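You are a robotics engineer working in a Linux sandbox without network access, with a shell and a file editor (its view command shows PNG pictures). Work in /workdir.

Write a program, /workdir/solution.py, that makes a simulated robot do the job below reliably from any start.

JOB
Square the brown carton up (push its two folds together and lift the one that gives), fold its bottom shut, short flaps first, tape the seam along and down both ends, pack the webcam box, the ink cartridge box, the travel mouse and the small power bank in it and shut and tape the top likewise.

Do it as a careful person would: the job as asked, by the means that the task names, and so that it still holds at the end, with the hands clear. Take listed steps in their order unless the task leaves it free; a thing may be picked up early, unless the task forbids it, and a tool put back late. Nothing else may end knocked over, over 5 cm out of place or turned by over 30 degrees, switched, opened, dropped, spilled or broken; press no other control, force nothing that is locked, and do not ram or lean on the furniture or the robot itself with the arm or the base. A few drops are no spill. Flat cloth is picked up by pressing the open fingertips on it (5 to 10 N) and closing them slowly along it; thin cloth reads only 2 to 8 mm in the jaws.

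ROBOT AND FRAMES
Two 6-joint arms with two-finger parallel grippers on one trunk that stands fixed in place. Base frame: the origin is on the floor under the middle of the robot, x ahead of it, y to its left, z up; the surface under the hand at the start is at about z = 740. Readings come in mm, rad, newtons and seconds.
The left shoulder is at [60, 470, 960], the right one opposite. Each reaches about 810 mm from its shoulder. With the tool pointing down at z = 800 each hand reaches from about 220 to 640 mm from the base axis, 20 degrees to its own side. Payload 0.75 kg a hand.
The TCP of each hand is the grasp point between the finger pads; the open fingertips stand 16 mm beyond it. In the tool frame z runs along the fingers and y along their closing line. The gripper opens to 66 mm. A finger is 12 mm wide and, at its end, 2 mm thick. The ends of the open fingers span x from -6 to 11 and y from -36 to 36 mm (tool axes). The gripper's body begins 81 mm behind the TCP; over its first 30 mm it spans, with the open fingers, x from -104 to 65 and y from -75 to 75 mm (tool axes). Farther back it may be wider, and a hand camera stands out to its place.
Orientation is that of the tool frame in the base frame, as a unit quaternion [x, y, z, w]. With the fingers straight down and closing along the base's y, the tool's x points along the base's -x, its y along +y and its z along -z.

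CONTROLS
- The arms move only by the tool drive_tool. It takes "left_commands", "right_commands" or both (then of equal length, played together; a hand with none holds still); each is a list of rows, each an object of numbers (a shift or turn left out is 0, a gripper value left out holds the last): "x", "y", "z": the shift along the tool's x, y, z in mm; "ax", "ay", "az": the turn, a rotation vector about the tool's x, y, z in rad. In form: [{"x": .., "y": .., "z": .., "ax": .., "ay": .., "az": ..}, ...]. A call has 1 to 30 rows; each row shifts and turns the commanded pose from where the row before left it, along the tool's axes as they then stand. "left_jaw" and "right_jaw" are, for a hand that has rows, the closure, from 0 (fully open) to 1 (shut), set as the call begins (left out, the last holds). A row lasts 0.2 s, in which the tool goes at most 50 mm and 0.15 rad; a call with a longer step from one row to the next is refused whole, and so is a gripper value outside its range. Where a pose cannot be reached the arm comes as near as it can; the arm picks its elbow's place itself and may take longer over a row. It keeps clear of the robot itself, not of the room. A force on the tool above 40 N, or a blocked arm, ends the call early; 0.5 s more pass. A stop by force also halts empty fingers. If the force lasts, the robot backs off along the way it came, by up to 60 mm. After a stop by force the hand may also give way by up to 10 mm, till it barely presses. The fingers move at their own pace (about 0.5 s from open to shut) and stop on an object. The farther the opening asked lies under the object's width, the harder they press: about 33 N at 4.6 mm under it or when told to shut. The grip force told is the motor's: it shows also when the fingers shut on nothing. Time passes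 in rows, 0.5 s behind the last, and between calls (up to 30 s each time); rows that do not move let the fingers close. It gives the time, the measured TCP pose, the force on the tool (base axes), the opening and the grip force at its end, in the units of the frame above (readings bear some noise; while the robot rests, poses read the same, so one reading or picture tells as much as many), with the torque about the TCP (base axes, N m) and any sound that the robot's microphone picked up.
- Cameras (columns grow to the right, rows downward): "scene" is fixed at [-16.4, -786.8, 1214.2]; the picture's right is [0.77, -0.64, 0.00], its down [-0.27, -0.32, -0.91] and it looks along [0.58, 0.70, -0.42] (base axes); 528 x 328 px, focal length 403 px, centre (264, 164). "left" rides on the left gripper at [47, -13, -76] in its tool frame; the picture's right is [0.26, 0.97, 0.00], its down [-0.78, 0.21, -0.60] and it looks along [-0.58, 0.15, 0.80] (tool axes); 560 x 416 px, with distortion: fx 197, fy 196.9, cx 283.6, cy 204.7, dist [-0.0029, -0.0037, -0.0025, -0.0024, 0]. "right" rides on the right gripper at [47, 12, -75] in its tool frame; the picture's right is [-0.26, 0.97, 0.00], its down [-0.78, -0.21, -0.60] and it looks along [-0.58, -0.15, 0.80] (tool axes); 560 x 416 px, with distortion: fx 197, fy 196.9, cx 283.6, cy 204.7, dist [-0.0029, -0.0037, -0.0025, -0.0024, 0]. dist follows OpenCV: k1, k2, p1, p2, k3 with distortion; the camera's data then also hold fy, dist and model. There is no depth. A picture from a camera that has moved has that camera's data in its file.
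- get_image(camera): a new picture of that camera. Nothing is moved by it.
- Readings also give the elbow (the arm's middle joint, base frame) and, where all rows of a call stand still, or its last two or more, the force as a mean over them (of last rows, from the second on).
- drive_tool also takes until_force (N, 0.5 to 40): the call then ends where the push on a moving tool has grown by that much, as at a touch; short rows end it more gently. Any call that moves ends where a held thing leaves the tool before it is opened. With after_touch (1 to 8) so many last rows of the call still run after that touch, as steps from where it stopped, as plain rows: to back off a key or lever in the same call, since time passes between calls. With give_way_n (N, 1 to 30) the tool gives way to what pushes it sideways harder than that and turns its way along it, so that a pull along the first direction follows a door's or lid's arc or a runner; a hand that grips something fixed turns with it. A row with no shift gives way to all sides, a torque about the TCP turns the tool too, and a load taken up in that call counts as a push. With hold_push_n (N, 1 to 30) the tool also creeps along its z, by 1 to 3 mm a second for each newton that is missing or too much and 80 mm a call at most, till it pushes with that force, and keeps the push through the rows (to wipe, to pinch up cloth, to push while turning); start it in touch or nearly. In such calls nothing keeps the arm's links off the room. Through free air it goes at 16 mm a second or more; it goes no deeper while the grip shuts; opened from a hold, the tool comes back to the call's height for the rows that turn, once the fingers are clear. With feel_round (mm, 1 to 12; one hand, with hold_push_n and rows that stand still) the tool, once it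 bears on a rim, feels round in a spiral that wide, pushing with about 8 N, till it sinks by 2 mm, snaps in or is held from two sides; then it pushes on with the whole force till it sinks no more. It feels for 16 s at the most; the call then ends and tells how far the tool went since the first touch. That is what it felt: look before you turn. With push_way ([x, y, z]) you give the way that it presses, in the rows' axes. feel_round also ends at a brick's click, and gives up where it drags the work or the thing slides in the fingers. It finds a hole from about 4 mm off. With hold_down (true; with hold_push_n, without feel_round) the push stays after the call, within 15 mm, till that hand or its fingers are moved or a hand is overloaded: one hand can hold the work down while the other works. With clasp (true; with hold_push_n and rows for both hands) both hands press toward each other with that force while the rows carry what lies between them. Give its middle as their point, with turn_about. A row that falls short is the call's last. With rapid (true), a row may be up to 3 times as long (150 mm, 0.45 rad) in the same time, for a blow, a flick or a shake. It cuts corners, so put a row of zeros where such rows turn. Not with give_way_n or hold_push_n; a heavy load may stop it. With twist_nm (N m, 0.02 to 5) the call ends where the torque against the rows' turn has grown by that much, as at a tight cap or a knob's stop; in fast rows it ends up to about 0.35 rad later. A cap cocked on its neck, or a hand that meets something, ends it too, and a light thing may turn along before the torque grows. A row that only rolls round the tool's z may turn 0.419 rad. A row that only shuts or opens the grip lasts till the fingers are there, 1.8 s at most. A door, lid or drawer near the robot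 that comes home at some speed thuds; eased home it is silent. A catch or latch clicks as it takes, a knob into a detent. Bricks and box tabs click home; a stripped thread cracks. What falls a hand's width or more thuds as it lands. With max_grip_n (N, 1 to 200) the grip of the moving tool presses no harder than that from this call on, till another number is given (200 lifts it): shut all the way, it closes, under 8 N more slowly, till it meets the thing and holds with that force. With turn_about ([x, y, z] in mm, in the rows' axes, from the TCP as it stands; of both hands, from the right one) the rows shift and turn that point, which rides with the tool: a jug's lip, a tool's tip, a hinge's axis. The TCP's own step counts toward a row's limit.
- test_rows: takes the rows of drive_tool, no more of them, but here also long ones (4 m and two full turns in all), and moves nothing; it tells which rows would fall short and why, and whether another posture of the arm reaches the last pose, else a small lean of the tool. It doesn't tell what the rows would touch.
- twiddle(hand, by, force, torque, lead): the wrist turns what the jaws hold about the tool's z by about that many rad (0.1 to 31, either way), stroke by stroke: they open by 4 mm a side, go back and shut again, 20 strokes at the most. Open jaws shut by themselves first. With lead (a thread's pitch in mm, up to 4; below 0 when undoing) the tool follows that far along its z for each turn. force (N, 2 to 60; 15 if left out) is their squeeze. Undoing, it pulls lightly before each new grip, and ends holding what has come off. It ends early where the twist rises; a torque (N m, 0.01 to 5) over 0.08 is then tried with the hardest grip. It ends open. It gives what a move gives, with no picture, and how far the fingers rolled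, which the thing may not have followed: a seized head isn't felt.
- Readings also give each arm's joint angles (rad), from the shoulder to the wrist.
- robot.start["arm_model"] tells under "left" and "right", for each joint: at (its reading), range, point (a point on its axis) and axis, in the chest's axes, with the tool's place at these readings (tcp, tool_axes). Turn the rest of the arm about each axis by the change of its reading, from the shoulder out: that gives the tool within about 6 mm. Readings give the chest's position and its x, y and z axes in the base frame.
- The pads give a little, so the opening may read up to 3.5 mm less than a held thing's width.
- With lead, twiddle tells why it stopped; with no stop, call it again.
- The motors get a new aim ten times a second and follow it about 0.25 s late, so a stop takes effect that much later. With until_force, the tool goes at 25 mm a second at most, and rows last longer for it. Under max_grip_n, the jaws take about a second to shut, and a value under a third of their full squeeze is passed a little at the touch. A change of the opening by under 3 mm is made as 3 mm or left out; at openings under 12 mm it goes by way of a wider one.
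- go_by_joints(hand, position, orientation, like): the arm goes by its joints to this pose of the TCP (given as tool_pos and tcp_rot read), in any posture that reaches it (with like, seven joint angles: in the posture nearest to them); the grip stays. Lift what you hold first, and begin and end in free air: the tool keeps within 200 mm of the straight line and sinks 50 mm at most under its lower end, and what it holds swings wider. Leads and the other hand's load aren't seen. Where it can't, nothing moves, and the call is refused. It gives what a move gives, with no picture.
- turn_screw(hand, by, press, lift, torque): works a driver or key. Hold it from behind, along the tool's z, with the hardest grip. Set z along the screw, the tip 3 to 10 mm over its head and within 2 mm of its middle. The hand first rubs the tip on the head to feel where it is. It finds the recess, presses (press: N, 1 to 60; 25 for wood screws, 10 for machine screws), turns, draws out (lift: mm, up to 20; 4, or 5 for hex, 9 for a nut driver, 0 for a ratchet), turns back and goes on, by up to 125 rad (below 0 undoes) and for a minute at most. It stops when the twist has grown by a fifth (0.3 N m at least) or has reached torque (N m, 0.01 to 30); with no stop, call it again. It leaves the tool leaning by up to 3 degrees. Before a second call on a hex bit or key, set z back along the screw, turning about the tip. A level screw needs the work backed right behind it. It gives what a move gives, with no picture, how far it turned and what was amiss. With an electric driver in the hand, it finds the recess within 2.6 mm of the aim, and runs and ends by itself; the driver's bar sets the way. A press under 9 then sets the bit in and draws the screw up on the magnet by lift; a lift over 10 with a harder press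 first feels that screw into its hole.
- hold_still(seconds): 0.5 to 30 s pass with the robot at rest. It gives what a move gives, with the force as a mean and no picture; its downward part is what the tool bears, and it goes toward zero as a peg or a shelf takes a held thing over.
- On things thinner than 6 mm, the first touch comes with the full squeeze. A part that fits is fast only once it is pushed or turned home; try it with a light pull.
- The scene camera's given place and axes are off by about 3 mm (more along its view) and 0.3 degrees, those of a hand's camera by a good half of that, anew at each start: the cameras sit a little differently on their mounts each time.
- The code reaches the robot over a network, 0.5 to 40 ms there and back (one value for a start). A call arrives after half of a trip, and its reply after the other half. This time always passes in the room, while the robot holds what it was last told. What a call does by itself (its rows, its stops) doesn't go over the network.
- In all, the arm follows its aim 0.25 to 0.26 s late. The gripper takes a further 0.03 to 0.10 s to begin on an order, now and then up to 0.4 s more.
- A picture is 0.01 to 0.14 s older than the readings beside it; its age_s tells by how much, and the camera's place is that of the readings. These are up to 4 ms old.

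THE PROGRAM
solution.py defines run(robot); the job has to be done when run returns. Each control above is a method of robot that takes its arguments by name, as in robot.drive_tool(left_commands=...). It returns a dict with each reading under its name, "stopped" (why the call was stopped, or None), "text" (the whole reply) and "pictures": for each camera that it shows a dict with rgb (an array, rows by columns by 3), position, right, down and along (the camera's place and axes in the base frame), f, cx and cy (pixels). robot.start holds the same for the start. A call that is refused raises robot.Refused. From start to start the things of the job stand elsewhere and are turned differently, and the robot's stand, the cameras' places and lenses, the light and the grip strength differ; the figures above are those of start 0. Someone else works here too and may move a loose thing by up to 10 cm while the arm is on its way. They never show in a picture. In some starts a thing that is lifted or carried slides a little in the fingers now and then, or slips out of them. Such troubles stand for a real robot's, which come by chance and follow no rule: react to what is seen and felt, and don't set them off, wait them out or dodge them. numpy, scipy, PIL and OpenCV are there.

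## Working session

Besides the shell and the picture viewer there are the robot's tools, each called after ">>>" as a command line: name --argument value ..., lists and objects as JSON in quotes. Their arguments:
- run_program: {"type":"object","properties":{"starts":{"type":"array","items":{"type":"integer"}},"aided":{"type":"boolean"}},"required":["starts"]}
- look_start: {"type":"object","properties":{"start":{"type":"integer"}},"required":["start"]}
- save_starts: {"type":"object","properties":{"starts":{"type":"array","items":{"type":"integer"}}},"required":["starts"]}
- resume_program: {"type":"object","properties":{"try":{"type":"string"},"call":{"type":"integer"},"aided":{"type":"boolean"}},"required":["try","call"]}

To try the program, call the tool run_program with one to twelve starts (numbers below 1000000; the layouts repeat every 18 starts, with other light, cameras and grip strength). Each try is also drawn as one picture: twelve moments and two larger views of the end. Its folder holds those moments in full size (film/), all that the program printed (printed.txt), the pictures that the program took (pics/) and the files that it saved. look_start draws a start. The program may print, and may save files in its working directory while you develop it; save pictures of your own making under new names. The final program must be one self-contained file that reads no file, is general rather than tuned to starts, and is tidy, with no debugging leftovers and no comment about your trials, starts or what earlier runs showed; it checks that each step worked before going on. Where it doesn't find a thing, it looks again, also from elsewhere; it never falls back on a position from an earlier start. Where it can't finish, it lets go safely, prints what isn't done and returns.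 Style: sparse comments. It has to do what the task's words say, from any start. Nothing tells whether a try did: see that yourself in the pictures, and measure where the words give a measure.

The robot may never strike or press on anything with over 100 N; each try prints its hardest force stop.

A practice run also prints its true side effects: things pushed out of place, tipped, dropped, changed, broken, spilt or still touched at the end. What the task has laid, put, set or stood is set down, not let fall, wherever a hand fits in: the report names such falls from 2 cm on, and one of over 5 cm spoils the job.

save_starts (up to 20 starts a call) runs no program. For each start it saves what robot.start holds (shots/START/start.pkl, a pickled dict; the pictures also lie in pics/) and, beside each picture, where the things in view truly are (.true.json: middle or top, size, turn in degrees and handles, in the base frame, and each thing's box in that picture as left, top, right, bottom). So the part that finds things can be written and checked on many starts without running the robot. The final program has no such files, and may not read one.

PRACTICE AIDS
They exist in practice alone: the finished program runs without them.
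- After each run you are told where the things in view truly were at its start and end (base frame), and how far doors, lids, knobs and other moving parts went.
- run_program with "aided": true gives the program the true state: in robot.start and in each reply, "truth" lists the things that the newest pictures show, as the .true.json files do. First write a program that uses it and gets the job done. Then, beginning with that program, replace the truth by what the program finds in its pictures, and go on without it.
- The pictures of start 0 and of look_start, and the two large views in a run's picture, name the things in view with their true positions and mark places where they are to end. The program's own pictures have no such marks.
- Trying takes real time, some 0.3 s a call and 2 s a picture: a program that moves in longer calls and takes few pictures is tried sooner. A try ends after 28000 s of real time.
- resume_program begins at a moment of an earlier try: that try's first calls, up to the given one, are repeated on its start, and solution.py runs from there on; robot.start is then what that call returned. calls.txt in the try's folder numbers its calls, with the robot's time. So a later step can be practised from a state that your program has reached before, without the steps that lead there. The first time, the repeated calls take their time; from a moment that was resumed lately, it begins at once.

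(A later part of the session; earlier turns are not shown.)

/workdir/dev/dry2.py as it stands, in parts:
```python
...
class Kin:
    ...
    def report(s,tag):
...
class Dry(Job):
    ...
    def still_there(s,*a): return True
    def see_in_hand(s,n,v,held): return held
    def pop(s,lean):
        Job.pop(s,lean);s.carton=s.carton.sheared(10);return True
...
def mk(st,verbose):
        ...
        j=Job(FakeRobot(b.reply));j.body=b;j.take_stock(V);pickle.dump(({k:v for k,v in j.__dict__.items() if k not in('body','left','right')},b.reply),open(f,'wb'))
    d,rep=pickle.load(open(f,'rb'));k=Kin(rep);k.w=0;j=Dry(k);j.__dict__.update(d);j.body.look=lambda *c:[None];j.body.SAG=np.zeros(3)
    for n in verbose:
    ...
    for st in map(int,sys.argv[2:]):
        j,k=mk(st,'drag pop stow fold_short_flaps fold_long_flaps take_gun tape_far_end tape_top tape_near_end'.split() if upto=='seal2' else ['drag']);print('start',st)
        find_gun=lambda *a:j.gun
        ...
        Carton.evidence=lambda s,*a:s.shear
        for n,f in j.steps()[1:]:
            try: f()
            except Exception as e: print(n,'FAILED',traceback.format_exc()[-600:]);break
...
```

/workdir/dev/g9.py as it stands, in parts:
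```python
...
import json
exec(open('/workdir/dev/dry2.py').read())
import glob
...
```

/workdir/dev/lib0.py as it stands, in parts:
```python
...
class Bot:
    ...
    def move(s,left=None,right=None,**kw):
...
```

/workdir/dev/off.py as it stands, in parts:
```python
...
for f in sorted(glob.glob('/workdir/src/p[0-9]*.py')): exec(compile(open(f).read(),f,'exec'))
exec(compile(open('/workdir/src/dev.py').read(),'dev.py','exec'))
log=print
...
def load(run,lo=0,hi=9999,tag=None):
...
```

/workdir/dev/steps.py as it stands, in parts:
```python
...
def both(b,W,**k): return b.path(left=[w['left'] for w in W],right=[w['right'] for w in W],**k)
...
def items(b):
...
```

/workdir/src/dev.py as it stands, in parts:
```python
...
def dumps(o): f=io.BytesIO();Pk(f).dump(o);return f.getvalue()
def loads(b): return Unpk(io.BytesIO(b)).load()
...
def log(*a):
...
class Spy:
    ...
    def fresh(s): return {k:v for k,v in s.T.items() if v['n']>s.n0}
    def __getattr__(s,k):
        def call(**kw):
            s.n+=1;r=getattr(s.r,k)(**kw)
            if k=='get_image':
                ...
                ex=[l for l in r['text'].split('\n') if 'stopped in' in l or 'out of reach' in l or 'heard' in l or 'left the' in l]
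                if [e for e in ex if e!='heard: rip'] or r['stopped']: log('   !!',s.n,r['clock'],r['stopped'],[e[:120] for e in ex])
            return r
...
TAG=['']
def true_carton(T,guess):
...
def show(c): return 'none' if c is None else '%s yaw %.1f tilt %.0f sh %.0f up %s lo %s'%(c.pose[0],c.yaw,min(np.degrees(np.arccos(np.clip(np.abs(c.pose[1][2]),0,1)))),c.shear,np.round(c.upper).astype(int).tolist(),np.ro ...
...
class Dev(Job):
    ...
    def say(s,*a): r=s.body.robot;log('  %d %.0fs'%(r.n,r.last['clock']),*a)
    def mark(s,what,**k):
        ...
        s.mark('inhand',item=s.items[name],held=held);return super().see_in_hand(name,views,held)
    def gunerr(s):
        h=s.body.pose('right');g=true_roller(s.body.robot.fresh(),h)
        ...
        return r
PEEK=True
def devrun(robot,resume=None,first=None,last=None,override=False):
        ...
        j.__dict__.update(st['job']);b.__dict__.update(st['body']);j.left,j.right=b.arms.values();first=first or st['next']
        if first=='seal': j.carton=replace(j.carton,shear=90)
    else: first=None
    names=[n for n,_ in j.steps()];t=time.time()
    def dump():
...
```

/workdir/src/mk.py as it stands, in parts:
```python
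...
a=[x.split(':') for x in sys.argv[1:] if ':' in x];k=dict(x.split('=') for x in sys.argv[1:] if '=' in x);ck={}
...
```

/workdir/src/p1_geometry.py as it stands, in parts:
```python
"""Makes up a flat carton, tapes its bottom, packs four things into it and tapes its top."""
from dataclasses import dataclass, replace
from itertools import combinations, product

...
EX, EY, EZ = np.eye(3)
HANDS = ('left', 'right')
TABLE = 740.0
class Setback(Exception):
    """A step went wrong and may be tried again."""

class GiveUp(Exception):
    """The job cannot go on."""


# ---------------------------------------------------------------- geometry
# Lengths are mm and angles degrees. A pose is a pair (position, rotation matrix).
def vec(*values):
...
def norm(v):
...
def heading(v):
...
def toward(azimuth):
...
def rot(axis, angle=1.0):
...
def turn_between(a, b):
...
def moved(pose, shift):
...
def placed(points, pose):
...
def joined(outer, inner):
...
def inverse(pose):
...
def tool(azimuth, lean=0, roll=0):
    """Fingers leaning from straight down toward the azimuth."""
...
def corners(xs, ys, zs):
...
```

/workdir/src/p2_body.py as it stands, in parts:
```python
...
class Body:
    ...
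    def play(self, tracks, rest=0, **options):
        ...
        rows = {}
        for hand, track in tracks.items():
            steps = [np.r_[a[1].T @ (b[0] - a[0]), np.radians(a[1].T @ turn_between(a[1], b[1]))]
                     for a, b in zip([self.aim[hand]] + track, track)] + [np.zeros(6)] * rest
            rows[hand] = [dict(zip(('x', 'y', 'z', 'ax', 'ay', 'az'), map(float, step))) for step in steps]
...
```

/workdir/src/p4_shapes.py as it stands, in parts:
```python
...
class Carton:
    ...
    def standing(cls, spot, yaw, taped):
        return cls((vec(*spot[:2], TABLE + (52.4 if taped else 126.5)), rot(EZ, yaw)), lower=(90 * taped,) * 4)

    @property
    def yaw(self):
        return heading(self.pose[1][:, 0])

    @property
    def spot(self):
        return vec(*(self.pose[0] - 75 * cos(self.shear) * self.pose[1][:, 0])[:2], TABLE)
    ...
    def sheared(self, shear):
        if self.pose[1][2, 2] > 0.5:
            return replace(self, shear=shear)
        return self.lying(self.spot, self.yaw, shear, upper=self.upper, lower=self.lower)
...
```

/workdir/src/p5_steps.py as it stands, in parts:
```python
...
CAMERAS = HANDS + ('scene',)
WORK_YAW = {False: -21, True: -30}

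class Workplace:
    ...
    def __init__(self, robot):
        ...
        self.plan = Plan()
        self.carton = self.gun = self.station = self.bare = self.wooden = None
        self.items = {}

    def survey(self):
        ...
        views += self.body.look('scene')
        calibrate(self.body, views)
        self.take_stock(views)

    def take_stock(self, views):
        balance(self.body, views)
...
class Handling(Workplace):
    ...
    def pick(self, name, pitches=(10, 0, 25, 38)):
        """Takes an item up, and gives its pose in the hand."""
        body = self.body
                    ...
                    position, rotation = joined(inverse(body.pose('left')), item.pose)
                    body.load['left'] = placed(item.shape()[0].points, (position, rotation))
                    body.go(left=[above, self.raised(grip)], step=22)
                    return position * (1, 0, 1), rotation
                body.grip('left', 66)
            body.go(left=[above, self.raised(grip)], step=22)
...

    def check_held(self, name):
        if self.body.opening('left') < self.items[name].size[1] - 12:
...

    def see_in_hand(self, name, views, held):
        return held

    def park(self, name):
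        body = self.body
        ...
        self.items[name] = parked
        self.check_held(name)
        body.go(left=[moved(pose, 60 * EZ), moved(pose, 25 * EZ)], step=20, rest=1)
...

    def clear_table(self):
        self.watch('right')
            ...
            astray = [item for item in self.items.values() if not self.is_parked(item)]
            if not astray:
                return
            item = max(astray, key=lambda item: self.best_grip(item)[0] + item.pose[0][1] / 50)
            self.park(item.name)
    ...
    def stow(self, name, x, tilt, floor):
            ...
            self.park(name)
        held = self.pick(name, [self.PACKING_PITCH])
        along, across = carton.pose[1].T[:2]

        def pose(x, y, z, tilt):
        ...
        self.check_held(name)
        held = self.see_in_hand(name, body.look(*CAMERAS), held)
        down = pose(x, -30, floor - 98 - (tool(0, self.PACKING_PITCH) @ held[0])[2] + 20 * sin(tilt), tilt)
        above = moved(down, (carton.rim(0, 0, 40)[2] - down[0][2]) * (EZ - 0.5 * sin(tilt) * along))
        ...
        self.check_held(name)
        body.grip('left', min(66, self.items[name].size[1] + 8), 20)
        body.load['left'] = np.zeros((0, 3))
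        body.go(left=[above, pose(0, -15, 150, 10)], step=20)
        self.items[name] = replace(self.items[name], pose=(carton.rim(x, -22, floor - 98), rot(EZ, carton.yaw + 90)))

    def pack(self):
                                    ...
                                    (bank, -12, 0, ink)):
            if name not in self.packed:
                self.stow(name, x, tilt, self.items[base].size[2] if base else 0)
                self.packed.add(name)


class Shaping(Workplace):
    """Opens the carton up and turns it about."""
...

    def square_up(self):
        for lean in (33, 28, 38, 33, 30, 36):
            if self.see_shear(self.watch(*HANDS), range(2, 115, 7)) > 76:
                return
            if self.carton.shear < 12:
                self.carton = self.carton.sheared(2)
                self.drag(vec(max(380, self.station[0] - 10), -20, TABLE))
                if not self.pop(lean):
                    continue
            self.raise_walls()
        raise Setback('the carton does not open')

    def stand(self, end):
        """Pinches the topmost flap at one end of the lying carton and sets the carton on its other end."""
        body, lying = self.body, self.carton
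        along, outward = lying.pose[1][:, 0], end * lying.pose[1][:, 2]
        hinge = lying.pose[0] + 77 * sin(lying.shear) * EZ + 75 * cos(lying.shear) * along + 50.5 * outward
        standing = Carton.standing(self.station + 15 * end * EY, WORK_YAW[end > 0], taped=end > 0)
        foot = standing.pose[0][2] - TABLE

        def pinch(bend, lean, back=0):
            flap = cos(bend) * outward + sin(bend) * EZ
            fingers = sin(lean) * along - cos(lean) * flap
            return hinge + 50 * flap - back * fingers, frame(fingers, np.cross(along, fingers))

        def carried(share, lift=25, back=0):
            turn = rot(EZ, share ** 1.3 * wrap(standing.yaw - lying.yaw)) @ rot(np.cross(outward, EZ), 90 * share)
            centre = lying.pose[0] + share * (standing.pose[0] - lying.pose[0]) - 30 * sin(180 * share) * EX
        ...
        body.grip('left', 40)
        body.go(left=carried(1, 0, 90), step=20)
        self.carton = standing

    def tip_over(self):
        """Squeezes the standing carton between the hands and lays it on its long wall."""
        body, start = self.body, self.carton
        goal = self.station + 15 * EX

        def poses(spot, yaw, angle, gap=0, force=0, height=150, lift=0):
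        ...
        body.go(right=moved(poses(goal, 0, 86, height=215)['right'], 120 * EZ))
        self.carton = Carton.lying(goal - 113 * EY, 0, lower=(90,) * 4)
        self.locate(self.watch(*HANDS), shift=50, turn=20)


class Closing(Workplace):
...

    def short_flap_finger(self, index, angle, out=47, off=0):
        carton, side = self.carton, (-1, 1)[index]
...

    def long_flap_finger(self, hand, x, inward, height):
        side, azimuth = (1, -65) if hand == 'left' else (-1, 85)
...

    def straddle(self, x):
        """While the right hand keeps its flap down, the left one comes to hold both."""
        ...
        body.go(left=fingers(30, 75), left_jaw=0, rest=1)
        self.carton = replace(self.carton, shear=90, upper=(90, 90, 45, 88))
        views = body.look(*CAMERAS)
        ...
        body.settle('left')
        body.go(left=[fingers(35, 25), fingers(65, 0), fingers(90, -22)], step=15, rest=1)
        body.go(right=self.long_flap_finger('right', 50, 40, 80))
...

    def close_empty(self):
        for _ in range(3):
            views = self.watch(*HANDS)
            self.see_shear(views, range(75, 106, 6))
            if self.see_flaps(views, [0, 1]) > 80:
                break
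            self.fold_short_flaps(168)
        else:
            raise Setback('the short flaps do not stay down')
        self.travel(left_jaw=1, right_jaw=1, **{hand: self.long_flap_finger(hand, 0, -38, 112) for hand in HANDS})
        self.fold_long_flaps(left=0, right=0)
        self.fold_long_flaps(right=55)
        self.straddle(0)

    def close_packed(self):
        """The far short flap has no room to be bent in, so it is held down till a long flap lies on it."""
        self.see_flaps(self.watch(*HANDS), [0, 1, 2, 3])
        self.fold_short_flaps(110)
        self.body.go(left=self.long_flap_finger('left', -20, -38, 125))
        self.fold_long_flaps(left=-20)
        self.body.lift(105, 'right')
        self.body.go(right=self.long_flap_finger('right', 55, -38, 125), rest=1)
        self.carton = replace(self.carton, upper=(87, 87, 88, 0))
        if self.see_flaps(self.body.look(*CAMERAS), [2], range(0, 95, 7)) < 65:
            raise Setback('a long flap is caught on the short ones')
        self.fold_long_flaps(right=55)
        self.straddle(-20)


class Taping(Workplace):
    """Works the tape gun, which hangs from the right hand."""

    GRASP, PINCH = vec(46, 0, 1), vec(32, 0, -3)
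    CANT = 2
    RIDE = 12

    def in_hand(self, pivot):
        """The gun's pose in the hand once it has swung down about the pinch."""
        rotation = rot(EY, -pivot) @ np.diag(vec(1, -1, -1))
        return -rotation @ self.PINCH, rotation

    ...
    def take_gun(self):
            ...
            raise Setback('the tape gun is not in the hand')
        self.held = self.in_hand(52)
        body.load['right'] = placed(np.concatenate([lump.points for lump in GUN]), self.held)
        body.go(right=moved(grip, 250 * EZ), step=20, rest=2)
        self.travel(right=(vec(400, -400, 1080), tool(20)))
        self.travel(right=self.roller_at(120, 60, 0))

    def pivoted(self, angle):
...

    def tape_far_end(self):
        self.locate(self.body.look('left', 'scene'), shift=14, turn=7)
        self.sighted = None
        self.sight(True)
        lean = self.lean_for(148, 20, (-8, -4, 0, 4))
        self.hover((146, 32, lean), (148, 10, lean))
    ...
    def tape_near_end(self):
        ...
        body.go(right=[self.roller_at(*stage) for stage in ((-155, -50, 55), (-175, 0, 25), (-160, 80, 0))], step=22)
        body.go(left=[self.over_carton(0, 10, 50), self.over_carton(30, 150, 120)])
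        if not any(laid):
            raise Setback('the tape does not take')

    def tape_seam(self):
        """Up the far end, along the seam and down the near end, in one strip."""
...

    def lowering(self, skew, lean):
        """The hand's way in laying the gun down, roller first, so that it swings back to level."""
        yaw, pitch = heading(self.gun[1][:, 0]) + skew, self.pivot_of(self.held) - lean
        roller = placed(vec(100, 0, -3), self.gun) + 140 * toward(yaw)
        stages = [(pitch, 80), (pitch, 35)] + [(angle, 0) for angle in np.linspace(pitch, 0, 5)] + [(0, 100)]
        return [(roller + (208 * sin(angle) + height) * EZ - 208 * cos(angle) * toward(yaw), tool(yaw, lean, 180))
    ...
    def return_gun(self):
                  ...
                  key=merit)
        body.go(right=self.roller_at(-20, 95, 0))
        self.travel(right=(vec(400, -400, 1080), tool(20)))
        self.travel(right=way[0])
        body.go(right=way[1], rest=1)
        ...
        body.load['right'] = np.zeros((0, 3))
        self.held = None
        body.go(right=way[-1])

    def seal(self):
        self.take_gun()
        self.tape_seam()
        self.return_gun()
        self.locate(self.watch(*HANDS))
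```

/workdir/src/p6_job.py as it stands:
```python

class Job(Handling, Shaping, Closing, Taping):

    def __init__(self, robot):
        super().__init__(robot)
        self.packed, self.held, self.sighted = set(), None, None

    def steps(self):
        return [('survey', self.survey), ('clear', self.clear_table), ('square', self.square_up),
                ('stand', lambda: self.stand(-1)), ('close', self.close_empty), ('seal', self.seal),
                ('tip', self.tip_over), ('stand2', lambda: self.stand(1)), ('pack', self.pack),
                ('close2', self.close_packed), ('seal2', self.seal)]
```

```bash
cd /workdir; export OMP_NUM_THREADS=1 OPENBLAS_NUM_THREADS=1; cp -r src dev/src_071
python - <<'E'
s=open('src/p5_steps.py').read()
def rep(a,b,n=1):
    global s
    assert s.count(a)>=1,a
    s=s.replace(a,b) if n==0 else s.replace(a,b,n)
def between(a,b,new):
    global s
    i=s.index(a);j=s.index(b,i) if b else len(s);s=s[:i]+new+s[j:]
rep("WORK_YAW = {False: -21, True: -30}","WORK_YAW = {False: -23, True: -30}")
rep("""        self.carton = self.gun = self.station = self.bare = self.wooden = None
        self.items = {}
""","""        self.carton = self.former = self.sighted = self.station = self.bare = self.wooden = None
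        self.gun = self.gun_home = self.held = self.carried = None
        self.items, self.packed = {}, set()
""")
# ---- handling
rep("""    def see_in_hand(self, name, views, held):
        return held

""","")
rep("""        held = self.see_in_hand(name, body.look(*CAMERAS), held)
""","")
rep('''        """Takes an item up, and gives its pose in the hand."""''','''        """Takes an item up. While it is carried, its name and its pose in the hand are known."""''')
rep("""                    body.load['left'] = placed(item.shape()[0].points, (position, rotation))
                    body.go(left=[above, self.raised(grip)], step=22)
                    return position * (1, 0, 1), rotation
""","""                    self.carried = name, (position * (1, 0, 1), rotation)
                    body.load['left'] = placed(item.shape()[0].points, self.carried[1])
                    body.go(left=[above, self.raised(grip)], step=22)
                    return
""")
between("    def check_held(self, name):","    def clear_table(self):",'''    def check_held(self):
        name, held = self.carried
        if self.body.opening('left') < self.items[name].size[1] - 12:
            self.release(66)
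            raise Setback(f'the {name} has slipped out')

    def release(self, width):
        self.body.grip('left', width, 20)
        self.body.load['left'], self.carried = np.zeros((0, 3)), None

    def put_down(self):
        body, (name, held) = self.body, self.carried
        for parked in self.parking_for(self.items[name]):
            poses = [joined((parked.pose[0], parked.pose[1] @ rot(EZ, turn)), inverse(held)) for turn in (0, 180)]
            pose = max(poses, key=lambda pose: self.grip_merit(parked, pose))
            if self.grip_merit(parked, pose) > 0:
                break
        else:
            parked, pose = self.items[name], joined(self.items[name].pose, inverse(held))
        self.check_held()
        self.travel(left=self.raised(pose))
        self.items[name] = parked
        self.check_held()
        body.go(left=[moved(pose, 60 * EZ), moved(pose, 25 * EZ)], step=20, rest=1)
        body.settle('left')
        body.go(left=moved(pose, -4 * EZ), step=10, rest=1)
        self.release(66)
        body.go(left=[moved(pose, 55 * EZ), self.raised(pose)], step=22)

    def park(self, name):
        self.pick(name)
        self.put_down()

''')
rep("""        held = self.pick(name, [self.PACKING_PITCH])
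        along, across = carton.pose[1].T[:2]
""","""        self.pick(name, [self.PACKING_PITCH])
        held, (along, across, _) = self.carried[1], carton.pose[1].T
""")
rep("self.check_held(name)","self.check_held()",0)
rep("""        body.grip('left', min(66, self.items[name].size[1] + 8), 20)
        body.load['left'] = np.zeros((0, 3))
        body.go(left=[above, pose(0, -15, 150, 10)], step=20)
        self.items[name] = replace(self.items[name], pose=(carton.rim(x, -22, floor - 98), rot(EZ, carton.yaw + 90)))
""","""        self.release(min(66, self.items[name].size[1] + 8))
        body.go(left=[above, pose(0, -15, 150, 10)], step=20)

    def is_packed(self, name):
        \"\"\"Looks into the carton for the item's colour.\"\"\"
        self.travel(left=self.left.gaze(self.carton.rim(0, 0, -10), 330, 14), left_jaw=0)
        view, = self.body.look('left')
        inside = self.carton.rim(0, 0, -45) + corners(range(-100, 101, 4), range(-68, 69, 4), (0,)) @ self.carton.pose[1].T
        return 16 * view.read(coloured(view.shades(), self.items[name].colour), inside[None]).sum() > 250
""")
rep("""            if name not in self.packed:
                self.stow(name, x, tilt, self.items[base].size[2] if base else 0)
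                self.packed.add(name)
""","""            if name not in self.packed:
                self.stow(name, x, tilt, self.items[base].size[2] if base else 0)
                if not self.is_packed(name):
                    raise Setback(f'the {name} is not seen in the carton')
                self.packed.add(name)
""")
# ---- shaping
rep('''    def stand(self, end):
        """Pinches the topmost flap at one end of the lying carton and sets the carton on its other end."""
        body, lying = self.body, self.carton
        along, outward = lying.pose[1][:, 0], end * lying.pose[1][:, 2]
''','''    def reorient(self, move, goal):
        """Repeats the move till the carton is seen upright or lying, as the goal is."""
        for _ in range(3):
            self.locate(self.watch(*HANDS), self.carton, *[self.former] * bool(self.former), shift=45, turn=16)
            self.former = None
            if self.carton.upright == goal.upright:
                return
            self.former = goal
            move(goal)
            self.carton, self.former = goal, self.carton
        raise Setback('the carton does not turn over')

    def stand_up(self, taped):
        spot = self.station + (15 if taped else -15) * EY
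        self.reorient(self.lift_by_flap, Carton.standing(spot, WORK_YAW[taped], taped))

    def lay_down(self):
        self.reorient(self.tip_over, Carton.lying(self.station + vec(15, -113, 0), 0, lower=(90,) * 4))

    def lift_by_flap(self, standing):
        """Pinches the topmost flap at one end of the lying carton and sets the carton on its other end."""
        body, lying = self.body, self.carton
        along, outward = lying.pose[1][:, 0], (1 if standing.lower[0] else -1) * lying.pose[1][:, 2]
''')
rep("""        standing = Carton.standing(self.station + 15 * end * EY, WORK_YAW[end > 0], taped=end > 0)
""","")
rep("""        body.go(left=carried(1, 0, 90), step=20)
        self.carton = standing
""","""        body.go(left=carried(1, 0, 90), step=20)
""")
rep("    def tip_over(self):","    def tip_over(self, lying):")
rep("        goal = self.station + 15 * EX\n","        goal = lying.spot + 113 * EY\n")
rep("""        self.carton = Carton.lying(goal - 113 * EY, 0, lower=(90,) * 4)
        self.locate(self.watch(*HANDS), shift=50, turn=20)
""","")
# ---- closing
between("    def short_flap_finger(","    def long_flap_finger(",'''    def short_flap_finger(self, hand, y, angle, out=47, off=0):
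        carton, index = self.carton, HANDS.index(hand)
        side = 2 * index - 1
        tilt = rot(carton.pose[1][:, 1], side * np.interp(angle, (80, 165), ((24, 10)[index], 2)))
        pitch = np.interp(angle - out / 8, (-15, 60), ((12, 36)[index], 15 if index and y < 0 else 12))
        return on(carton.on_flap(index, angle, out, y, off), tilt @ tool(carton.yaw + 90 * side, pitch))

    def fold_short_flaps(self, hold_far):
        """Bends them in well past flat, since they spring back. The far one may be held just below flat instead."""
        body, rest = self.body, dict(zip(HANDS, self.carton.upper))
        ys, limits = {'left': -14, 'right': -21 if hold_far else 14}, {'left': 168, 'right': 110 if hold_far else 168}

        def finger(hand, angle, out=47, off=0):
            return self.short_flap_finger(hand, ys[hand], min(angle, limits[hand]), out, off)

        self.travel(left_jaw=1, right_jaw=1, **{hand: finger(hand, rest[hand] / 2, 115, 35) for hand in HANDS})
        body.go(rest=1, **{hand: finger(hand, rest[hand], 52, 22) for hand in HANDS})
        body.settle(*HANDS)
        for angles in ((10, 30, 55), (80, 105), (125, 145), (168,)):
            angles = [angle for angle in angles if angle > min(rest.values())]
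            if angles:
                body.go(step=12, rest=1, **{hand: [finger(hand, angle) for angle in angles] for hand in HANDS})
        body.wait(4)
        body.go(step=20, **{hand: [finger(hand, 130), finger(hand, 80), finger(hand, 15, 115)]
                            for hand in HANDS[:2 - hold_far]})
        self.carton = replace(self.carton, upper=(90, 90) + self.carton.upper[2:])

''')
between("    def close_empty(self):","class Taping(",'''    def close_empty(self):
        for _ in range(3):
            if max(self.carton.upper[2:]) > 25 or min(self.carton.upper[:2]) > 80:
                break
            self.fold_short_flaps(False)
            self.see_upper_end()
        else:
            raise Setback('the short flaps do not stay down')
        self.travel(left_jaw=1, right_jaw=1, **{hand: self.long_flap_finger(hand, 0, -38, 112) for hand in HANDS})
        self.fold_long_flaps(left=0, right=0)
        self.fold_long_flaps(right=55)
        self.straddle(0)

    def close_packed(self):
        """The far short flap has no room to be bent in, so it is held down till a long flap lies on it."""
        if self.carton.upper[2] < 25:
            self.fold_short_flaps(True)
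            self.body.go(left=self.long_flap_finger('left', -20, -38, 125))
        else:
            self.travel(left=self.long_flap_finger('left', -20, -38, 125), left_jaw=1, right_jaw=1,
                        right=self.long_flap_finger('right', 55, -38, 125))
        self.fold_long_flaps(left=-20)
        self.body.lift(105, 'right')
        self.body.go(right=self.long_flap_finger('right', 55, -38, 125), rest=1)
        self.carton = replace(self.carton, upper=(87, 87, 88, self.carton.upper[3]))
        if self.see_flaps(self.body.look(*CAMERAS), [2], range(0, 95, 7)) < 65:
            raise Setback('a long flap is caught on the short ones')
        self.fold_long_flaps(right=55)
        self.straddle(-20)

    def see_upper_end(self):
        views = self.watch(*HANDS)
        if not self.carton.lower[0]:
            self.see_shear(views, range(78, 109, 6))
        self.see_flaps(views, [2, 3, 0, 1])

    def close(self):
        """Ends with the left hand holding the long flaps down."""
        self.see_upper_end()
        if min(self.carton.upper[2:]) > 78:
            self.travel(left=self.straddling(90, 70), left_jaw=0)
            self.body.settle('left')
            self.body.go(left=self.straddling(90, -22), step=15, rest=1)
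        elif self.carton.lower[0]:
            self.close_packed()
        else:
            self.close_empty()


''')
between("    def straddle(self, x):","        self.carton = replace(self.carton, shear=90, upper=(90, 90, 45, 88))",'''    def straddling(self, angle, off):
        return on(self.carton.on_flap(2, angle, 42, -50, off), tool(self.carton.yaw - 10, 35), (9, 33, 16))

    def straddle(self, x):
        """While the right hand keeps its flap down, the left one comes to hold both."""
        body = self.body
        body.go(left=[self.long_flap_finger('left', x, 35, 50), self.long_flap_finger('left', x, 10, 95)])
        body.go(left=self.straddling(30, 75), left_jaw=0, rest=1)
''')
rep("left=[fingers(35, 25), fingers(65, 0), fingers(90, -22)]","left=[self.straddling(35, 25), self.straddling(65, 0), self.straddling(90, -22)]")
# ---- taping
rep("""        self.held = self.in_hand(52)
""","""        self.held, self.gun_home = self.in_hand(52), self.gun_home or self.gun
""")
rep("""        self.travel(right=(vec(400, -400, 1080), tool(20)))
        self.travel(right=self.roller_at(120, 60, 0))
""","""        self.travel(right=self.ASIDE)
""")
rep("    RIDE = 12\n","    RIDE = 12\n    ASIDE = vec(400, -400, 1080), tool(20)\n")
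rep("""    def tape_far_end(self):
""","""    def tape_far_end(self):
        self.travel(right=self.roller_at(120, 60, 4))
""")
rep("(-8, -4, 0, 4))","(-8, -4, 0, 4, 8))")
rep("""        yaw, pitch = heading(self.gun[1][:, 0]) + skew, self.pivot_of(self.held) - lean
        roller = placed(vec(100, 0, -3), self.gun) + 140 * toward(yaw)
""","""        yaw, pitch = heading(self.gun_home[1][:, 0]) + skew, self.pivot_of(self.held) - lean
        roller = placed(vec(100, 0, -3), self.gun_home) + 140 * toward(yaw)
""")
rep("""        body.go(right=self.roller_at(-20, 95, 0))
        self.travel(right=(vec(400, -400, 1080), tool(20)))
""","""        self.travel(right=self.ASIDE)
""")
rep("""        self.held = None
        body.go(right=way[-1])
""","""        self.held, self.gun = None, self.gun_home
        body.go(right=way[-1])
""")
between("    def tape_seam(self):","    def lowering(","")
rep("""        body.go(left=[self.over_carton(0, 10, 50), self.over_carton(30, 150, 120)])
""","""        body.go(left=[self.over_carton(0, 10, 50), self.over_carton(30, 150, 120)])
        body.go(right=self.roller_at(-20, 95, 0))
""")
between("    def seal(self):",None,'''    def seal(self):
        """Up the far end, along the seam and down the near end, in one strip."""
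        self.take_gun()
        self.tape_far_end()
        self.tape_top()
        self.tape_near_end()
        self.return_gun()
        self.check_tape()

    def check_tape(self):
        carton = self.locate(self.watch(*HANDS))
        self.travel(left=self.left.gaze(carton.rim(-90, 0, -10), 380, 35),
                    right=self.right.gaze(carton.rim(111, 0, -20), 270, 45, carton.yaw + 125))
        self.tape_cover(self.body.look(*CAMERAS))

    def tape_cover(self, views):
        pass

    def tidy_gun(self):
        for _ in range(3):
            self.see_gun()
            shift = placed(vec(100, 0, 0), self.gun) - placed(vec(100, 0, 0), self.gun_home)
            if norm(shift) < 35 and norm(turn_between(self.gun[1], self.gun_home[1])) < 25:
                return
            self.take_gun()
            self.return_gun()
        raise Setback('the tape gun is out of place')
''')
open('src/p5_steps.py','w').write(s)
s=open('src/p4_shapes.py').read()
rep("""    @property
    def spot(self):""","""    @property
    def upright(self):
        return self.pose[1][2, 2] > 0.5

    @property
    def spot(self):""")
rep("        if self.pose[1][2, 2] > 0.5:\n            return replace(self, shear=shear)","        if self.upright:\n            return replace(self, shear=shear)")
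rep("rot(EZ, yaw)), lower=(90 * taped,) * 4)","rot(EZ, yaw)), 90 if taped else 96,\n                   lower=(90 * taped,) * 4)")
open('src/p4_shapes.py','w').write(s)
open('src/p6_job.py','w').write('''

class Job(Handling, Shaping, Closing, Taping):

    def steps(self):
        return [('survey', self.survey), ('clear', self.clear_table), ('square', self.square_up),
                ('stand', lambda: self.stand_up(False)), ('close', self.close), ('seal', self.seal),
                ('tip', self.lay_down), ('stand2', lambda: self.stand_up(True)), ('pack', self.pack),
                ('close2', self.close), ('seal2', self.seal), ('tidy', self.tidy_gun)]
''')
s=open('src/dev.py').read()
between("    def see_in_hand(","    def gunerr(",'''    def is_packed(s,name):
        ok=super().is_packed(name);s.mark('packed',item=s.items[name]);T=s.body.robot.fresh();t=T.get(name);c=true_carton(T,s.carton) or s.carton
        s.say('packed',name[:6],ok,t and ((placed(vec(*t['centre']),inverse(c.pose))+50.5*EZ).round().tolist(),t['tilt']));return True
    def tape_cover(s,views):
        s.mark('tape');r=super().tape_cover(views);s.say('tape',r);return r
    def see_gun(s):
        super().see_gun();t=s.body.robot.fresh().get('blue tape gun');s.say('gun at',s.gun[0][:2],round(heading(s.gun[1][:,0])),'true',t and t['handles'][0])
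''')
rep("PEEK=True","PEEK=False")
rep("        if first=='seal': j.carton=replace(j.carton,shear=90)\n","        if first=='seal': j.carton=replace(j.carton,shear=90)\n        if first in('tip','stand2','pack','close2','seal2'): j.gun_home=j.gun_home or j.gun\n")
open('src/dev.py','w').write(s)
s=open('dev/dry2.py').read()
rep("    def see_in_hand(s,n,v,held): return held\n","    def is_packed(s,n): s.travel(left=s.left.gaze(s.carton.rim(0, 0, -10), 330, 14));return True\n    def tape_cover(s,v): s.body.robot.report(' check');return [1]*3\n")
rep("j.__dict__.update(d);","j.__dict__.update(d);j.packed=set();")
open('dev/dry2.py','w').write(s)
E
python dev/dry2.py seal2 17 | cut -c1-200 | tail -32
```

```text
     [('ink', [492.0, 264.0], 120), ('web', [540.0, 364.0], -65), ('tra', [364.0, 348.0], -90), ('sma', [588.0, 156.0], -40)]
 drag             t  89 gap  12 l q2<58 q3<107 q4 -0..2 q5>32 q6 -3..0 str 552 low -5 jump 4 | r q2<37 q3<146 q4 -0..37 q5>5 q6 -96..0 str 440 low -4 jump 9
 pop              t  97 gap 999 l q2<37 q3<108 q4 5..59 q5>25 q6 -8..10 str 406 low -26 jump 3 | r q2<33 q3<132 q4 6..50 q5>45 q6 -134..-15 str 377 low -5 jump 9
square            t 132 gap  16 l q2<41 q3<123 q4 2..105 q5>25 q6 -59..55 str 571 low -33 jump 11 | r q2<28 q3<114 q4 2..47 q5>48 q6 -123..-4 str 440 low 38 jump 9
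stand             t 151 gap  35 l q2<35 q3<106 q4 -91..2 q5>50 q6 -3..45 str 566 low 121 jump 9 | r q2<-25 q3<113 q4 2..2 q5>57 q6 -4..-4 str 412 low 344 jump 2
 fold_short_flaps t 169 gap  22 l q2<34 q3<94 q4 -13..9 q5>47 q6 -54..-3 str 525 low 125 jump 6 | r q2<42 q3<106 q4 2..30 q5>62 q6 -42..-4 str 562 low 125 jump 6
 fold_long_flaps  t 183 gap   5 l q2<32 q3<94 q4 -7..32 q5>44 q6 -41..39 str 521 low 139 jump 5 | r q2<20 q3<118 q4 2..22 q5>23 q6 -28..69 str 532 low 139 jump 6
 fold_long_flaps  t 192 gap   5 r q2<17 q3<113 q4 19..27 q5>26 q6 48..60 str 444 low 139 jump 5
close             t 204 gap  32 l q2<30 q3<94 q4 -31..31 q5>40 q6 33..55 str 523 low 154 jump 7 | r q2<14 q3<106 q4 2..24 q5>31 q6 -4..60 str 443 low 164 jump 5
 take_gun         t 227 gap 999 r q2<36 q3<103 q4 -0..2 q5>48 q6 -171..-2 str 517 low 14 jump 8
 tape_far_end     t 240 gap  55 r q2<32 q3<84 q4 1..23 q5>54 q6 -40..-10 str 596 low 304 jump 10
 tape_top         t 258 gap  38 l q2<25 q3<106 q4 -29..26 q5>34 q6 36..53 str 487 low 177 jump 7 | r q2<32 q3<77 q4 13..25 q5>57 q6 -38..-22 str 594 low 347 jump 8
 tape_near_end    t 282 gap  87 l q2<30 q3<96 q4 18..26 q5>35 q6 44..60 str 512 low 128 jump 5 | r q2<48 q3<87 q4 -86..18 q5>55 q6 -26..42 str 570 low 96 jump 9
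 check            t 304 gap 143 l q2<16 q3<100 q4 2..25 q5>58 q6 -3..41 str 509 low 283 jump 3 | r q2<30 q3<110 q4 -7..45 q5>29 q6 -165..-4 str 565 low 10 jump 9
seal              t 304 gap 999 
tip               t 330 gap 106 l q2<38 q3<99 q4 1..59 q5>40 q6 -100..-2 str 547 low 137 jump 8 | r q2<45 q3<127 q4 2..104 q5>44 q6 -163..-4 str 539 low 2 jump 9
stand2            t 352 gap 149 l q2<43 q3<117 q4 -27..152 q5>8 q6 -77..59 str 552 low 121 jump 11 | r q2<-24 q3<123 q4 2..3 q5>52 q6 -6..-4 str 365 low 318 jump 2
 stow             t 380 gap 102 l q2<51 q3<113 q4 0..34 q5>29 q6 -91..-2 str 570 low 26 jump 8
 stow             t 413 gap 103 l q2<55 q3<113 q4 0..34 q5>40 q6 -91..-2 str 570 low 26 jump 8
 stow             t 445 gap 103 l q2<53 q3<132 q4 0..50 q5>33 q6 -125..-2 str 570 low 4 jump 8
 stow             t 476 gap 101 l q2<54 q3<113 q4 0..27 q5>37 q6 -91..-2 str 570 low 3 jump 8
pack              t 479 gap 104 l q2<34 q3<55 q4 0..18 q5>74 q6 -66..-2 str 569 low 238 jump 8
 fold_short_flaps t 498 gap  29 l q2<35 q3<113 q4 -9..12 q5>30 q6 -68..-2 str 554 low 51 jump 8 | r q2<37 q3<117 q4 2..34 q5>42 q6 -45..-4 str 508 low 77 jump 6
 fold_long_flaps  t 510 gap  20 l q2<34 q3<92 q4 -2..46 q5>39 q6 -53..17 str 482 low 65 jump 5
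 fold_long_flaps  t 523 gap  37 r q2<35 q3<119 q4 12..21 q5>13 q6 -22..73 str 527 low 65 jump 9
close2            t 535 gap  41 l q2<31 q3<108 q4 -40..43 q5>22 q6 10..59 str 477 low 80 jump 10 | r q2<23 q3<117 q4 2..17 q5>16 q6 -4..75 str 422 low 90 jump 6
 take_gun         t 558 gap 999 r q2<36 q3<114 q4 0..2 q5>48 q6 -171..-2 str 517 low 14 jump 8
 tape_far_end     t 571 gap 114 r q2<34 q3<86 q4 1..33 q5>53 q6 -41..-10 str 578 low 215 jump 5
 tape_top         t 591 gap  37 l q2<25 q3<115 q4 -35..39 q5>17 q6 11..54 str 430 low 103 jump 10 | r q2<23 q3<86 q4 5..22 q5>42 q6 -34..-10 str 547 low 272 jump 4
 tape_near_end    t 613 gap  94 l q2<34 q3<104 q4 35..40 q5>28 q6 22..35 str 494 low 57 jump 4 | r q2<61 q3<85 q4 -77..12 q5>43 q6 -18..43 str 591 low 88 jump 10
 check            t 636 gap 150 l q2<21 q3<119 q4 2..33 q5>51 q6 -4..23 str 488 low 210 jump 3 | r q2<30 q3<117 q4 -7..48 q5>29 q6 -165..-4 str 516 low 10 jump 9
seal2             t 636 gap 999 
```

```bash
cd /workdir; export OMP_NUM_THREADS=1 OPENBLAS_NUM_THREADS=1
cat > dev/ed.py <<'E'
class F:
    def __init__(s,p): s.p='/workdir/'+p;s.s=open(s.p).read()
    def __enter__(s): return s
    def __exit__(s,t,*a):
        if t is None: open(s.p,'w').write(s.s)
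    def rep(s,a,b,n=1):
        assert a in s.s,a
        s.s=s.s.replace(a,b) if n==0 else s.s.replace(a,b,n)
    def between(s,a,b,new):
        i=s.s.index(a);j=s.s.index(b,i) if b else len(s.s);s.s=s.s[:i]+new+s.s[j:]
E
python - <<'E'
exec(open('dev/ed.py').read())
with F('src/p1_geometry.py') as f:
    f.rep('''class GiveUp(Exception):
    """The job cannot go on."""


''','')
with F('src/p2_body.py') as f:
    f.rep('''        for hand, track in tracks.items():
            self.aim[hand] = track[-1] if track else self.aim[hand]
''','''            self.aim.update({hand: track[:first + 30][-1] for hand, track in tracks.items() if track})
''')
with F('src/p5_steps.py') as f:
    f.rep('''        calibrate(self.body, views)
        self.take_stock(views)
''','''        calibrate(self.body, views)
        self.take_stock(views)
        return True
''')
    f.rep('''            if not astray:
                return
''','''            if not astray:
                return True
''')
    f.rep('''                self.packed.add(name)
''','''                self.packed.add(name)
        return True
''')
    f.between("    def square_up(self):","    def lift_by_flap(",'''    def square_up(self):
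        if self.see_shear(self.watch(*HANDS), range(2, 115, 7)) > 76:
            return True
        if self.carton.shear < 12:
            self.carton = self.carton.sheared(2)
            self.drag(vec(max(380, self.station[0] - 10), -20, TABLE))
        if self.carton.shear >= 12 or self.pop(next(self.leans)):
            self.raise_walls()

    def reorient(self, move, goal):
        """Makes the move unless the carton is seen upright or lying as the goal is."""
        self.locate(self.watch(*HANDS), self.carton, *self.doubts, shift=45, turn=16)
        self.doubts = []
        if self.carton.upright == goal.upright:
            return True
        self.doubts = [goal]
        move(goal)
        self.carton, self.doubts = goal, [self.carton]

    def stand_up(self, taped):
        spot = self.station + (15 if taped else -15) * EY
        return self.reorient(self.lift_by_flap, Carton.standing(spot, WORK_YAW[taped], taped))

    def lay_down(self):
        return self.reorient(self.tip_over, Carton.lying(self.station + vec(15, -113, 0), 0, lower=(90,) * 4))

''')
    f.rep("self.carton = self.former = self.sighted","self.carton = self.sighted")
    f.rep("        self.items, self.packed = {}, set()\n","        self.items, self.packed, self.doubts = {}, set(), []\n        self.leans = cycle((33, 28, 38, 30, 36))\n")
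    f.rep('''        self.see_upper_end()
        if min(self.carton.upper[2:]) > 78:
            self.travel(left=self.straddling''','''        if min(self.carton.upper[2:]) > 78:
            self.travel(left=self.straddling''')
    f.between("        self.return_gun()\n        self.check_tape()",None,'''        self.return_gun()

    def is_taped(self):
        carton = self.carton
        self.travel(left=self.left.gaze(carton.rim(-90, 0, -10), 380, 35),
                    right=self.right.gaze(carton.rim(111, 0, -20), 270, 45, carton.yaw + 125))
        covers = self.tape_cover(self.body.look(*CAMERAS))
        self.watch('right')
        return min(covers) > 0.7

    def tape_cover(self, views):
        return [1]

    def tidy_gun(self):
        self.see_gun()
        shift = placed(vec(100, 0, 0), self.gun) - placed(vec(100, 0, 0), self.gun_home)
        if norm(shift) < 35 and norm(turn_between(self.gun[1], self.gun_home[1])) < 25:
            return True
        self.take_gun()
        self.return_gun()
''')
with F('src/p1_geometry.py') as f: f.rep("import combinations, product","import combinations, cycle, product")
open('src/p6_job.py','w').write('''

class Job(Handling, Shaping, Closing, Taping):
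    """Each step looks first and acts only if its work is not done; it returns True once it sees that it is."""

    TRIES = 7

    def steps(self):
        return [('finding the things', self.survey),
                ('clearing room for the carton', self.clear_table),
                ('squaring the carton up', self.square_up),
                ('standing it bottom up', lambda: self.stand_up(False)),
                ('shutting and taping its bottom', self.shut),
                ('laying it on its side', self.lay_down),
                ('standing it on its bottom', lambda: self.stand_up(True)),
                ('packing it', self.pack),
                ('shutting and taping its top', self.shut),
                ('putting the tape gun back', self.tidy_gun)]

    def shut(self):
        self.see_upper_end()
        if min(self.carton.upper[2:]) > 78 and self.is_taped():
            return True
        self.close()
        self.seal()

    def withdraw(self, hand):
        pose = self.body.pose(hand)
        back, height = -30 * pose[1][:, 2], 1020 - pose[0][2]
        if hand == 'right' and self.held:
            x, y, z = self.roller()
            back = 30 * np.sign(x) * self.carton.pose[1][:, 0] * (z < 5 and abs(y) < 110)
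            height = 90 - z
        if height > 10:
            inward = 0.3 * height * toward(self.body.arms[hand].radial(pose[0]) + 180)
            self.body.go(step=20, rest=1, **{hand: [moved(pose, back), moved(pose, back + 0.7 * height * EZ),
                                                    moved(pose, back + height * EZ + inward)]})

    def back_off(self):
        """Gets the hands clear, and lays down what they hold."""
        body = self.body
        if self.held and body.opening('right') < 10:
            self.held, body.load['right'] = None, np.zeros((0, 3))
        if not self.carried and 1.5 < body.opening('left') < 10:
            body.grip('left', 40)
        if not self.held and body.opening('right') > 1.5:
            body.grip('right', 66)
        for hand in HANDS[::-1] if self.held else HANDS:
            with suppress(Setback):
                self.withdraw(hand)
        if self.carried:
            self.put_down()
        if self.held:
            self.return_gun()

    def recover(self, trouble):
        print('Setback:', trouble)
        for _ in range(3):
            with suppress(Setback, self.body.robot.Refused):
                return self.back_off()

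    def complete(self, step):
        for _ in range(self.TRIES):
            try:
                if step():
                    return True
            except (Setback, self.body.robot.Refused) as trouble:
                self.recover(trouble)
        return False

    def run(self):
        steps = self.steps()
        while steps and self.complete(steps[0][1]):
            del steps[0]
        self.recover('the job is given up') if steps else None
        print('Not done: ' + ', '.join(name for name, _ in steps) if steps else 'The job is done.')
''')
with F('src/p1_geometry.py') as f: f.rep("from dataclasses import","from contextlib import suppress\nfrom dataclasses import")
with F('src/dev.py') as f:
    f.rep("        def call(**kw):\n            s.n+=1","        if k=='Refused': return s.r.Refused\n        def call(**kw):\n            s.n+=1")
    f.rep("if [e for e in ex if e!='heard: rip']","if [e for e in ex if e.replace(',rip','')!='heard: rip']")
    f.rep("r['stopped'],[e[:120] for e in ex])","(r['stopped'] or '')[:90],[e[:100] for e in ex if 'stopped in' not in e])")
    f.between("PEEK=False",None,'''    def checkpoint(j,n,nxt):
        r=j.body.robot;TAG[0]=n;log('==',n,'call',r.n,'clock',r.last['clock'],'real %.0f'%(time.time()-j.t0))
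        if n in j.saved: return
        j.saved.add(n)
        open('ck_%s.txt'%n,'wb').write(base64.b64encode(zlib.compress(dumps(dict(n=r.n,next=nxt,job={k:v for k,v in j.__dict__.items() if k not in('body','left','right','marks','plan','OVERRIDE','saved','t0','last','leans','fails')},body={k:v for k,v in j.body.__dict__.items() if k not in('robot','reply')})))))
        j.dump()
        if n==j.last: raise StopIteration
    def dump(j):
        b=j.body;r=b.robot
        open('data.pkl','wb').write(dumps(dict(shots=r.shots,T=r.T,start=r.last,marks=j.marks,gains=b.gains,cal=[(a.offsets,a.mount) for a in b.arms.values()]+[b.scene_mount])))
    def seal(j):
        n='seal2' if j.carton.lower[0] else 'seal';j.checkpoint(n,n);super().seal()
    def recover(j,trouble):
        tb=traceback.extract_tb(trouble.__traceback__) if isinstance(trouble,Exception) else []
        j.say('SETBACK',str(trouble)[:80],'@',' '.join('%s:%d'%(f.name,f.lineno) for f in tb if f.name not in('complete','play','go','checked','roll'))[-110:])
        j.body.look(*CAMERAS);j.carton and log('    true',show(true_carton(j.body.robot.fresh(),j.carton)))
        j.fails+=1
        if j.fails>MAXFAIL: raise StopIteration
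        super().recover(trouble)
PEEK=False;MAXFAIL=4
NAMES='survey clear square stand close tip stand2 pack close2 tidy'.split()
def devrun(robot,resume=None,first=None,last=None,override=False):
    st=loads(zlib.decompress(base64.b64decode(resume))) if resume and robot.start['clock']>1 else None
    r=Spy(robot,st['n'] if st else 0);j=Dev(r);j.OVERRIDE=override;j.marks=[];b=j.body;j.saved=set();j.t0=time.time();j.last=last;j.fails=0
    if st:
        j.__dict__.update(st['job']);b.__dict__.update(st['body']);j.left,j.right=b.arms.values();first=first or st['next']
        if first in('tip','stand2','pack','close2','seal2'): j.gun_home=j.gun_home or j.gun
    else: first='survey'
    try:
        if first.startswith('seal'):
            j.carton=replace(j.carton,shear=90);first=first.replace('seal','close')
            try: j.seal()
            except Setback as e: j.recover(e)
            j.saved.add(first)
        for n,(_,f) in list(zip(NAMES,j.steps()))[NAMES.index(first):]:
            j.checkpoint(n,n)
            if not j.complete(f): log('GAVE UP',n);break
        else: log('DONE',show(true_carton(r.T,j.carton)))
    except StopIteration: pass
    except Exception:
        log('FAILED',TAG[0],traceback.format_exc()[-700:])
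    log('end call',r.n,'clock',r.last['clock'],'real %.0f'%(time.time()-j.t0));j.dump()
''')
with F('dev/dry2.py') as f:
    f.rep("for n,f in j.steps()[1:]:\n            try: f()","for n,(_,f) in list(zip(NAMES,j.steps()))[1:]:\n            try: any(f() for _ in range(3)) or print('NOT DONE')")
    f.rep("if upto=='seal2'","if upto=='tidy'")
E
python dev/dry2.py tidy 17 | cut -c1-60 | tail -8; python src/mk.py 071_start17:close2 ov;  python dev/smoke.py 2>&1 | tail -3; cat dev/smoke.py | head -30
```

```text
 fold_long_flaps  t 525 gap  37 r q2<35 q3<119 q4 12..21 q5>
 take_gun         t 560 gap  41 l q2<31 q3<108 q4 -40..43 q5
 tape_far_end     t 573 gap 114 r q2<34 q3<86 q4 1..33 q5>53
 tape_top         t 592 gap  37 l q2<25 q3<115 q4 -35..39 q5
 tape_near_end    t 615 gap  94 l q2<34 q3<104 q4 35..40 q5>
 check            t 638 gap 150 l q2<21 q3<119 q4 2..33 q5>5
close2            t 641 gap 999 r q2<21 q3<117 q4 2..44 q5>5
tidy              t 644 gap 999 r q2<15 q3<114 q4 0..2 q5>54
071_start17 close2 call 562

end call 82 clock 30.1 real 42

"""runs solution.py on a fake robot: recorded survey, then kinematics with blank-ish pictures"""
LIB=1
exec(open('/workdir/dev/dry2.py').read())
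import runpy
d=pickle.load(open('/workdir/runs/057_start17/data.pkl','rb'));S={s['n']:s for s in d['shots']}
class Fake(Kin):
    n=0;w=50
    def get_image(s,camera):
        s.n+=1;x=S.get(s.n) or [x for x in S.values() if x['camera']==camera][-1];p=dict(x['pic']);p['rgb']=cv2.imdecode(p['rgb'],1)
        return dict(pictures={camera:p},truth=[dict(t,name=k) for k,t in x['T'].items()],text='',stopped=None)
    def drive_tool(s,**k):
        s.n+=1;r=Kin.drive_tool(s,**k)
        if s.n+1 in S: s.r=r=S[s.n+1]['reply']
        return r
os.makedirs('/tmp/smoke',exist_ok=True);os.chdir('/tmp/smoke');os.system('rm -f *')
runpy.run_path('/workdir/solution.py')['run'](Fake(S[1]['reply']))
print(open('log.txt').read()[-1500:] if os.path.exists('log.txt') else '')
```

```bash
cd /workdir; export OMP_NUM_THREADS=1 OPENBLAS_NUM_THREADS=1; sed -i 's/    n=0;w=50/    n=0;w=50;Refused=KeyError/' dev/smoke.py; python src/mk.py;  python dev/smoke.py 2>&1 | tail -12 | cut -c1-200
```

```text
  288 30s item travel 140 cpu 0.0 ([460.0, 77.0], 143) ('err', [8.0, -1.0], -12, 0)
  292 30s still False q 0.52 [ 8.4 -0.8]
  295 30s item travel 140 cpu 0.0 ([460.0, 77.0], 143) ('err', [8.0, -1.0], -12, 0)
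  299 30s still False q 0.52 [ 8.4 -0.8]
  302 30s item travel 140 cpu 0.0 ([460.0, 77.0], 143) ('err', [8.0, -1.0], -12, 0)
  306 30s still False q 0.52 [ 8.4 -0.8]
  309 30s item travel 140 cpu 0.0 ([460.0, 77.0], 143) ('err', [8.0, -1.0], -12, 0)
  313 30s still False q 0.52 [ 8.4 -0.8]
  314 30s SETBACK the travel mouse could not be gripped @ clear_table:1084 park:1074 pick:1038
    true [ 445.1 -229.5  746.2] yaw -78.0 tilt 1 sh 2 up [0, 0, 0, 0] lo [0, 0, 0, 0]
end call 317 clock 30.1 real 49
```

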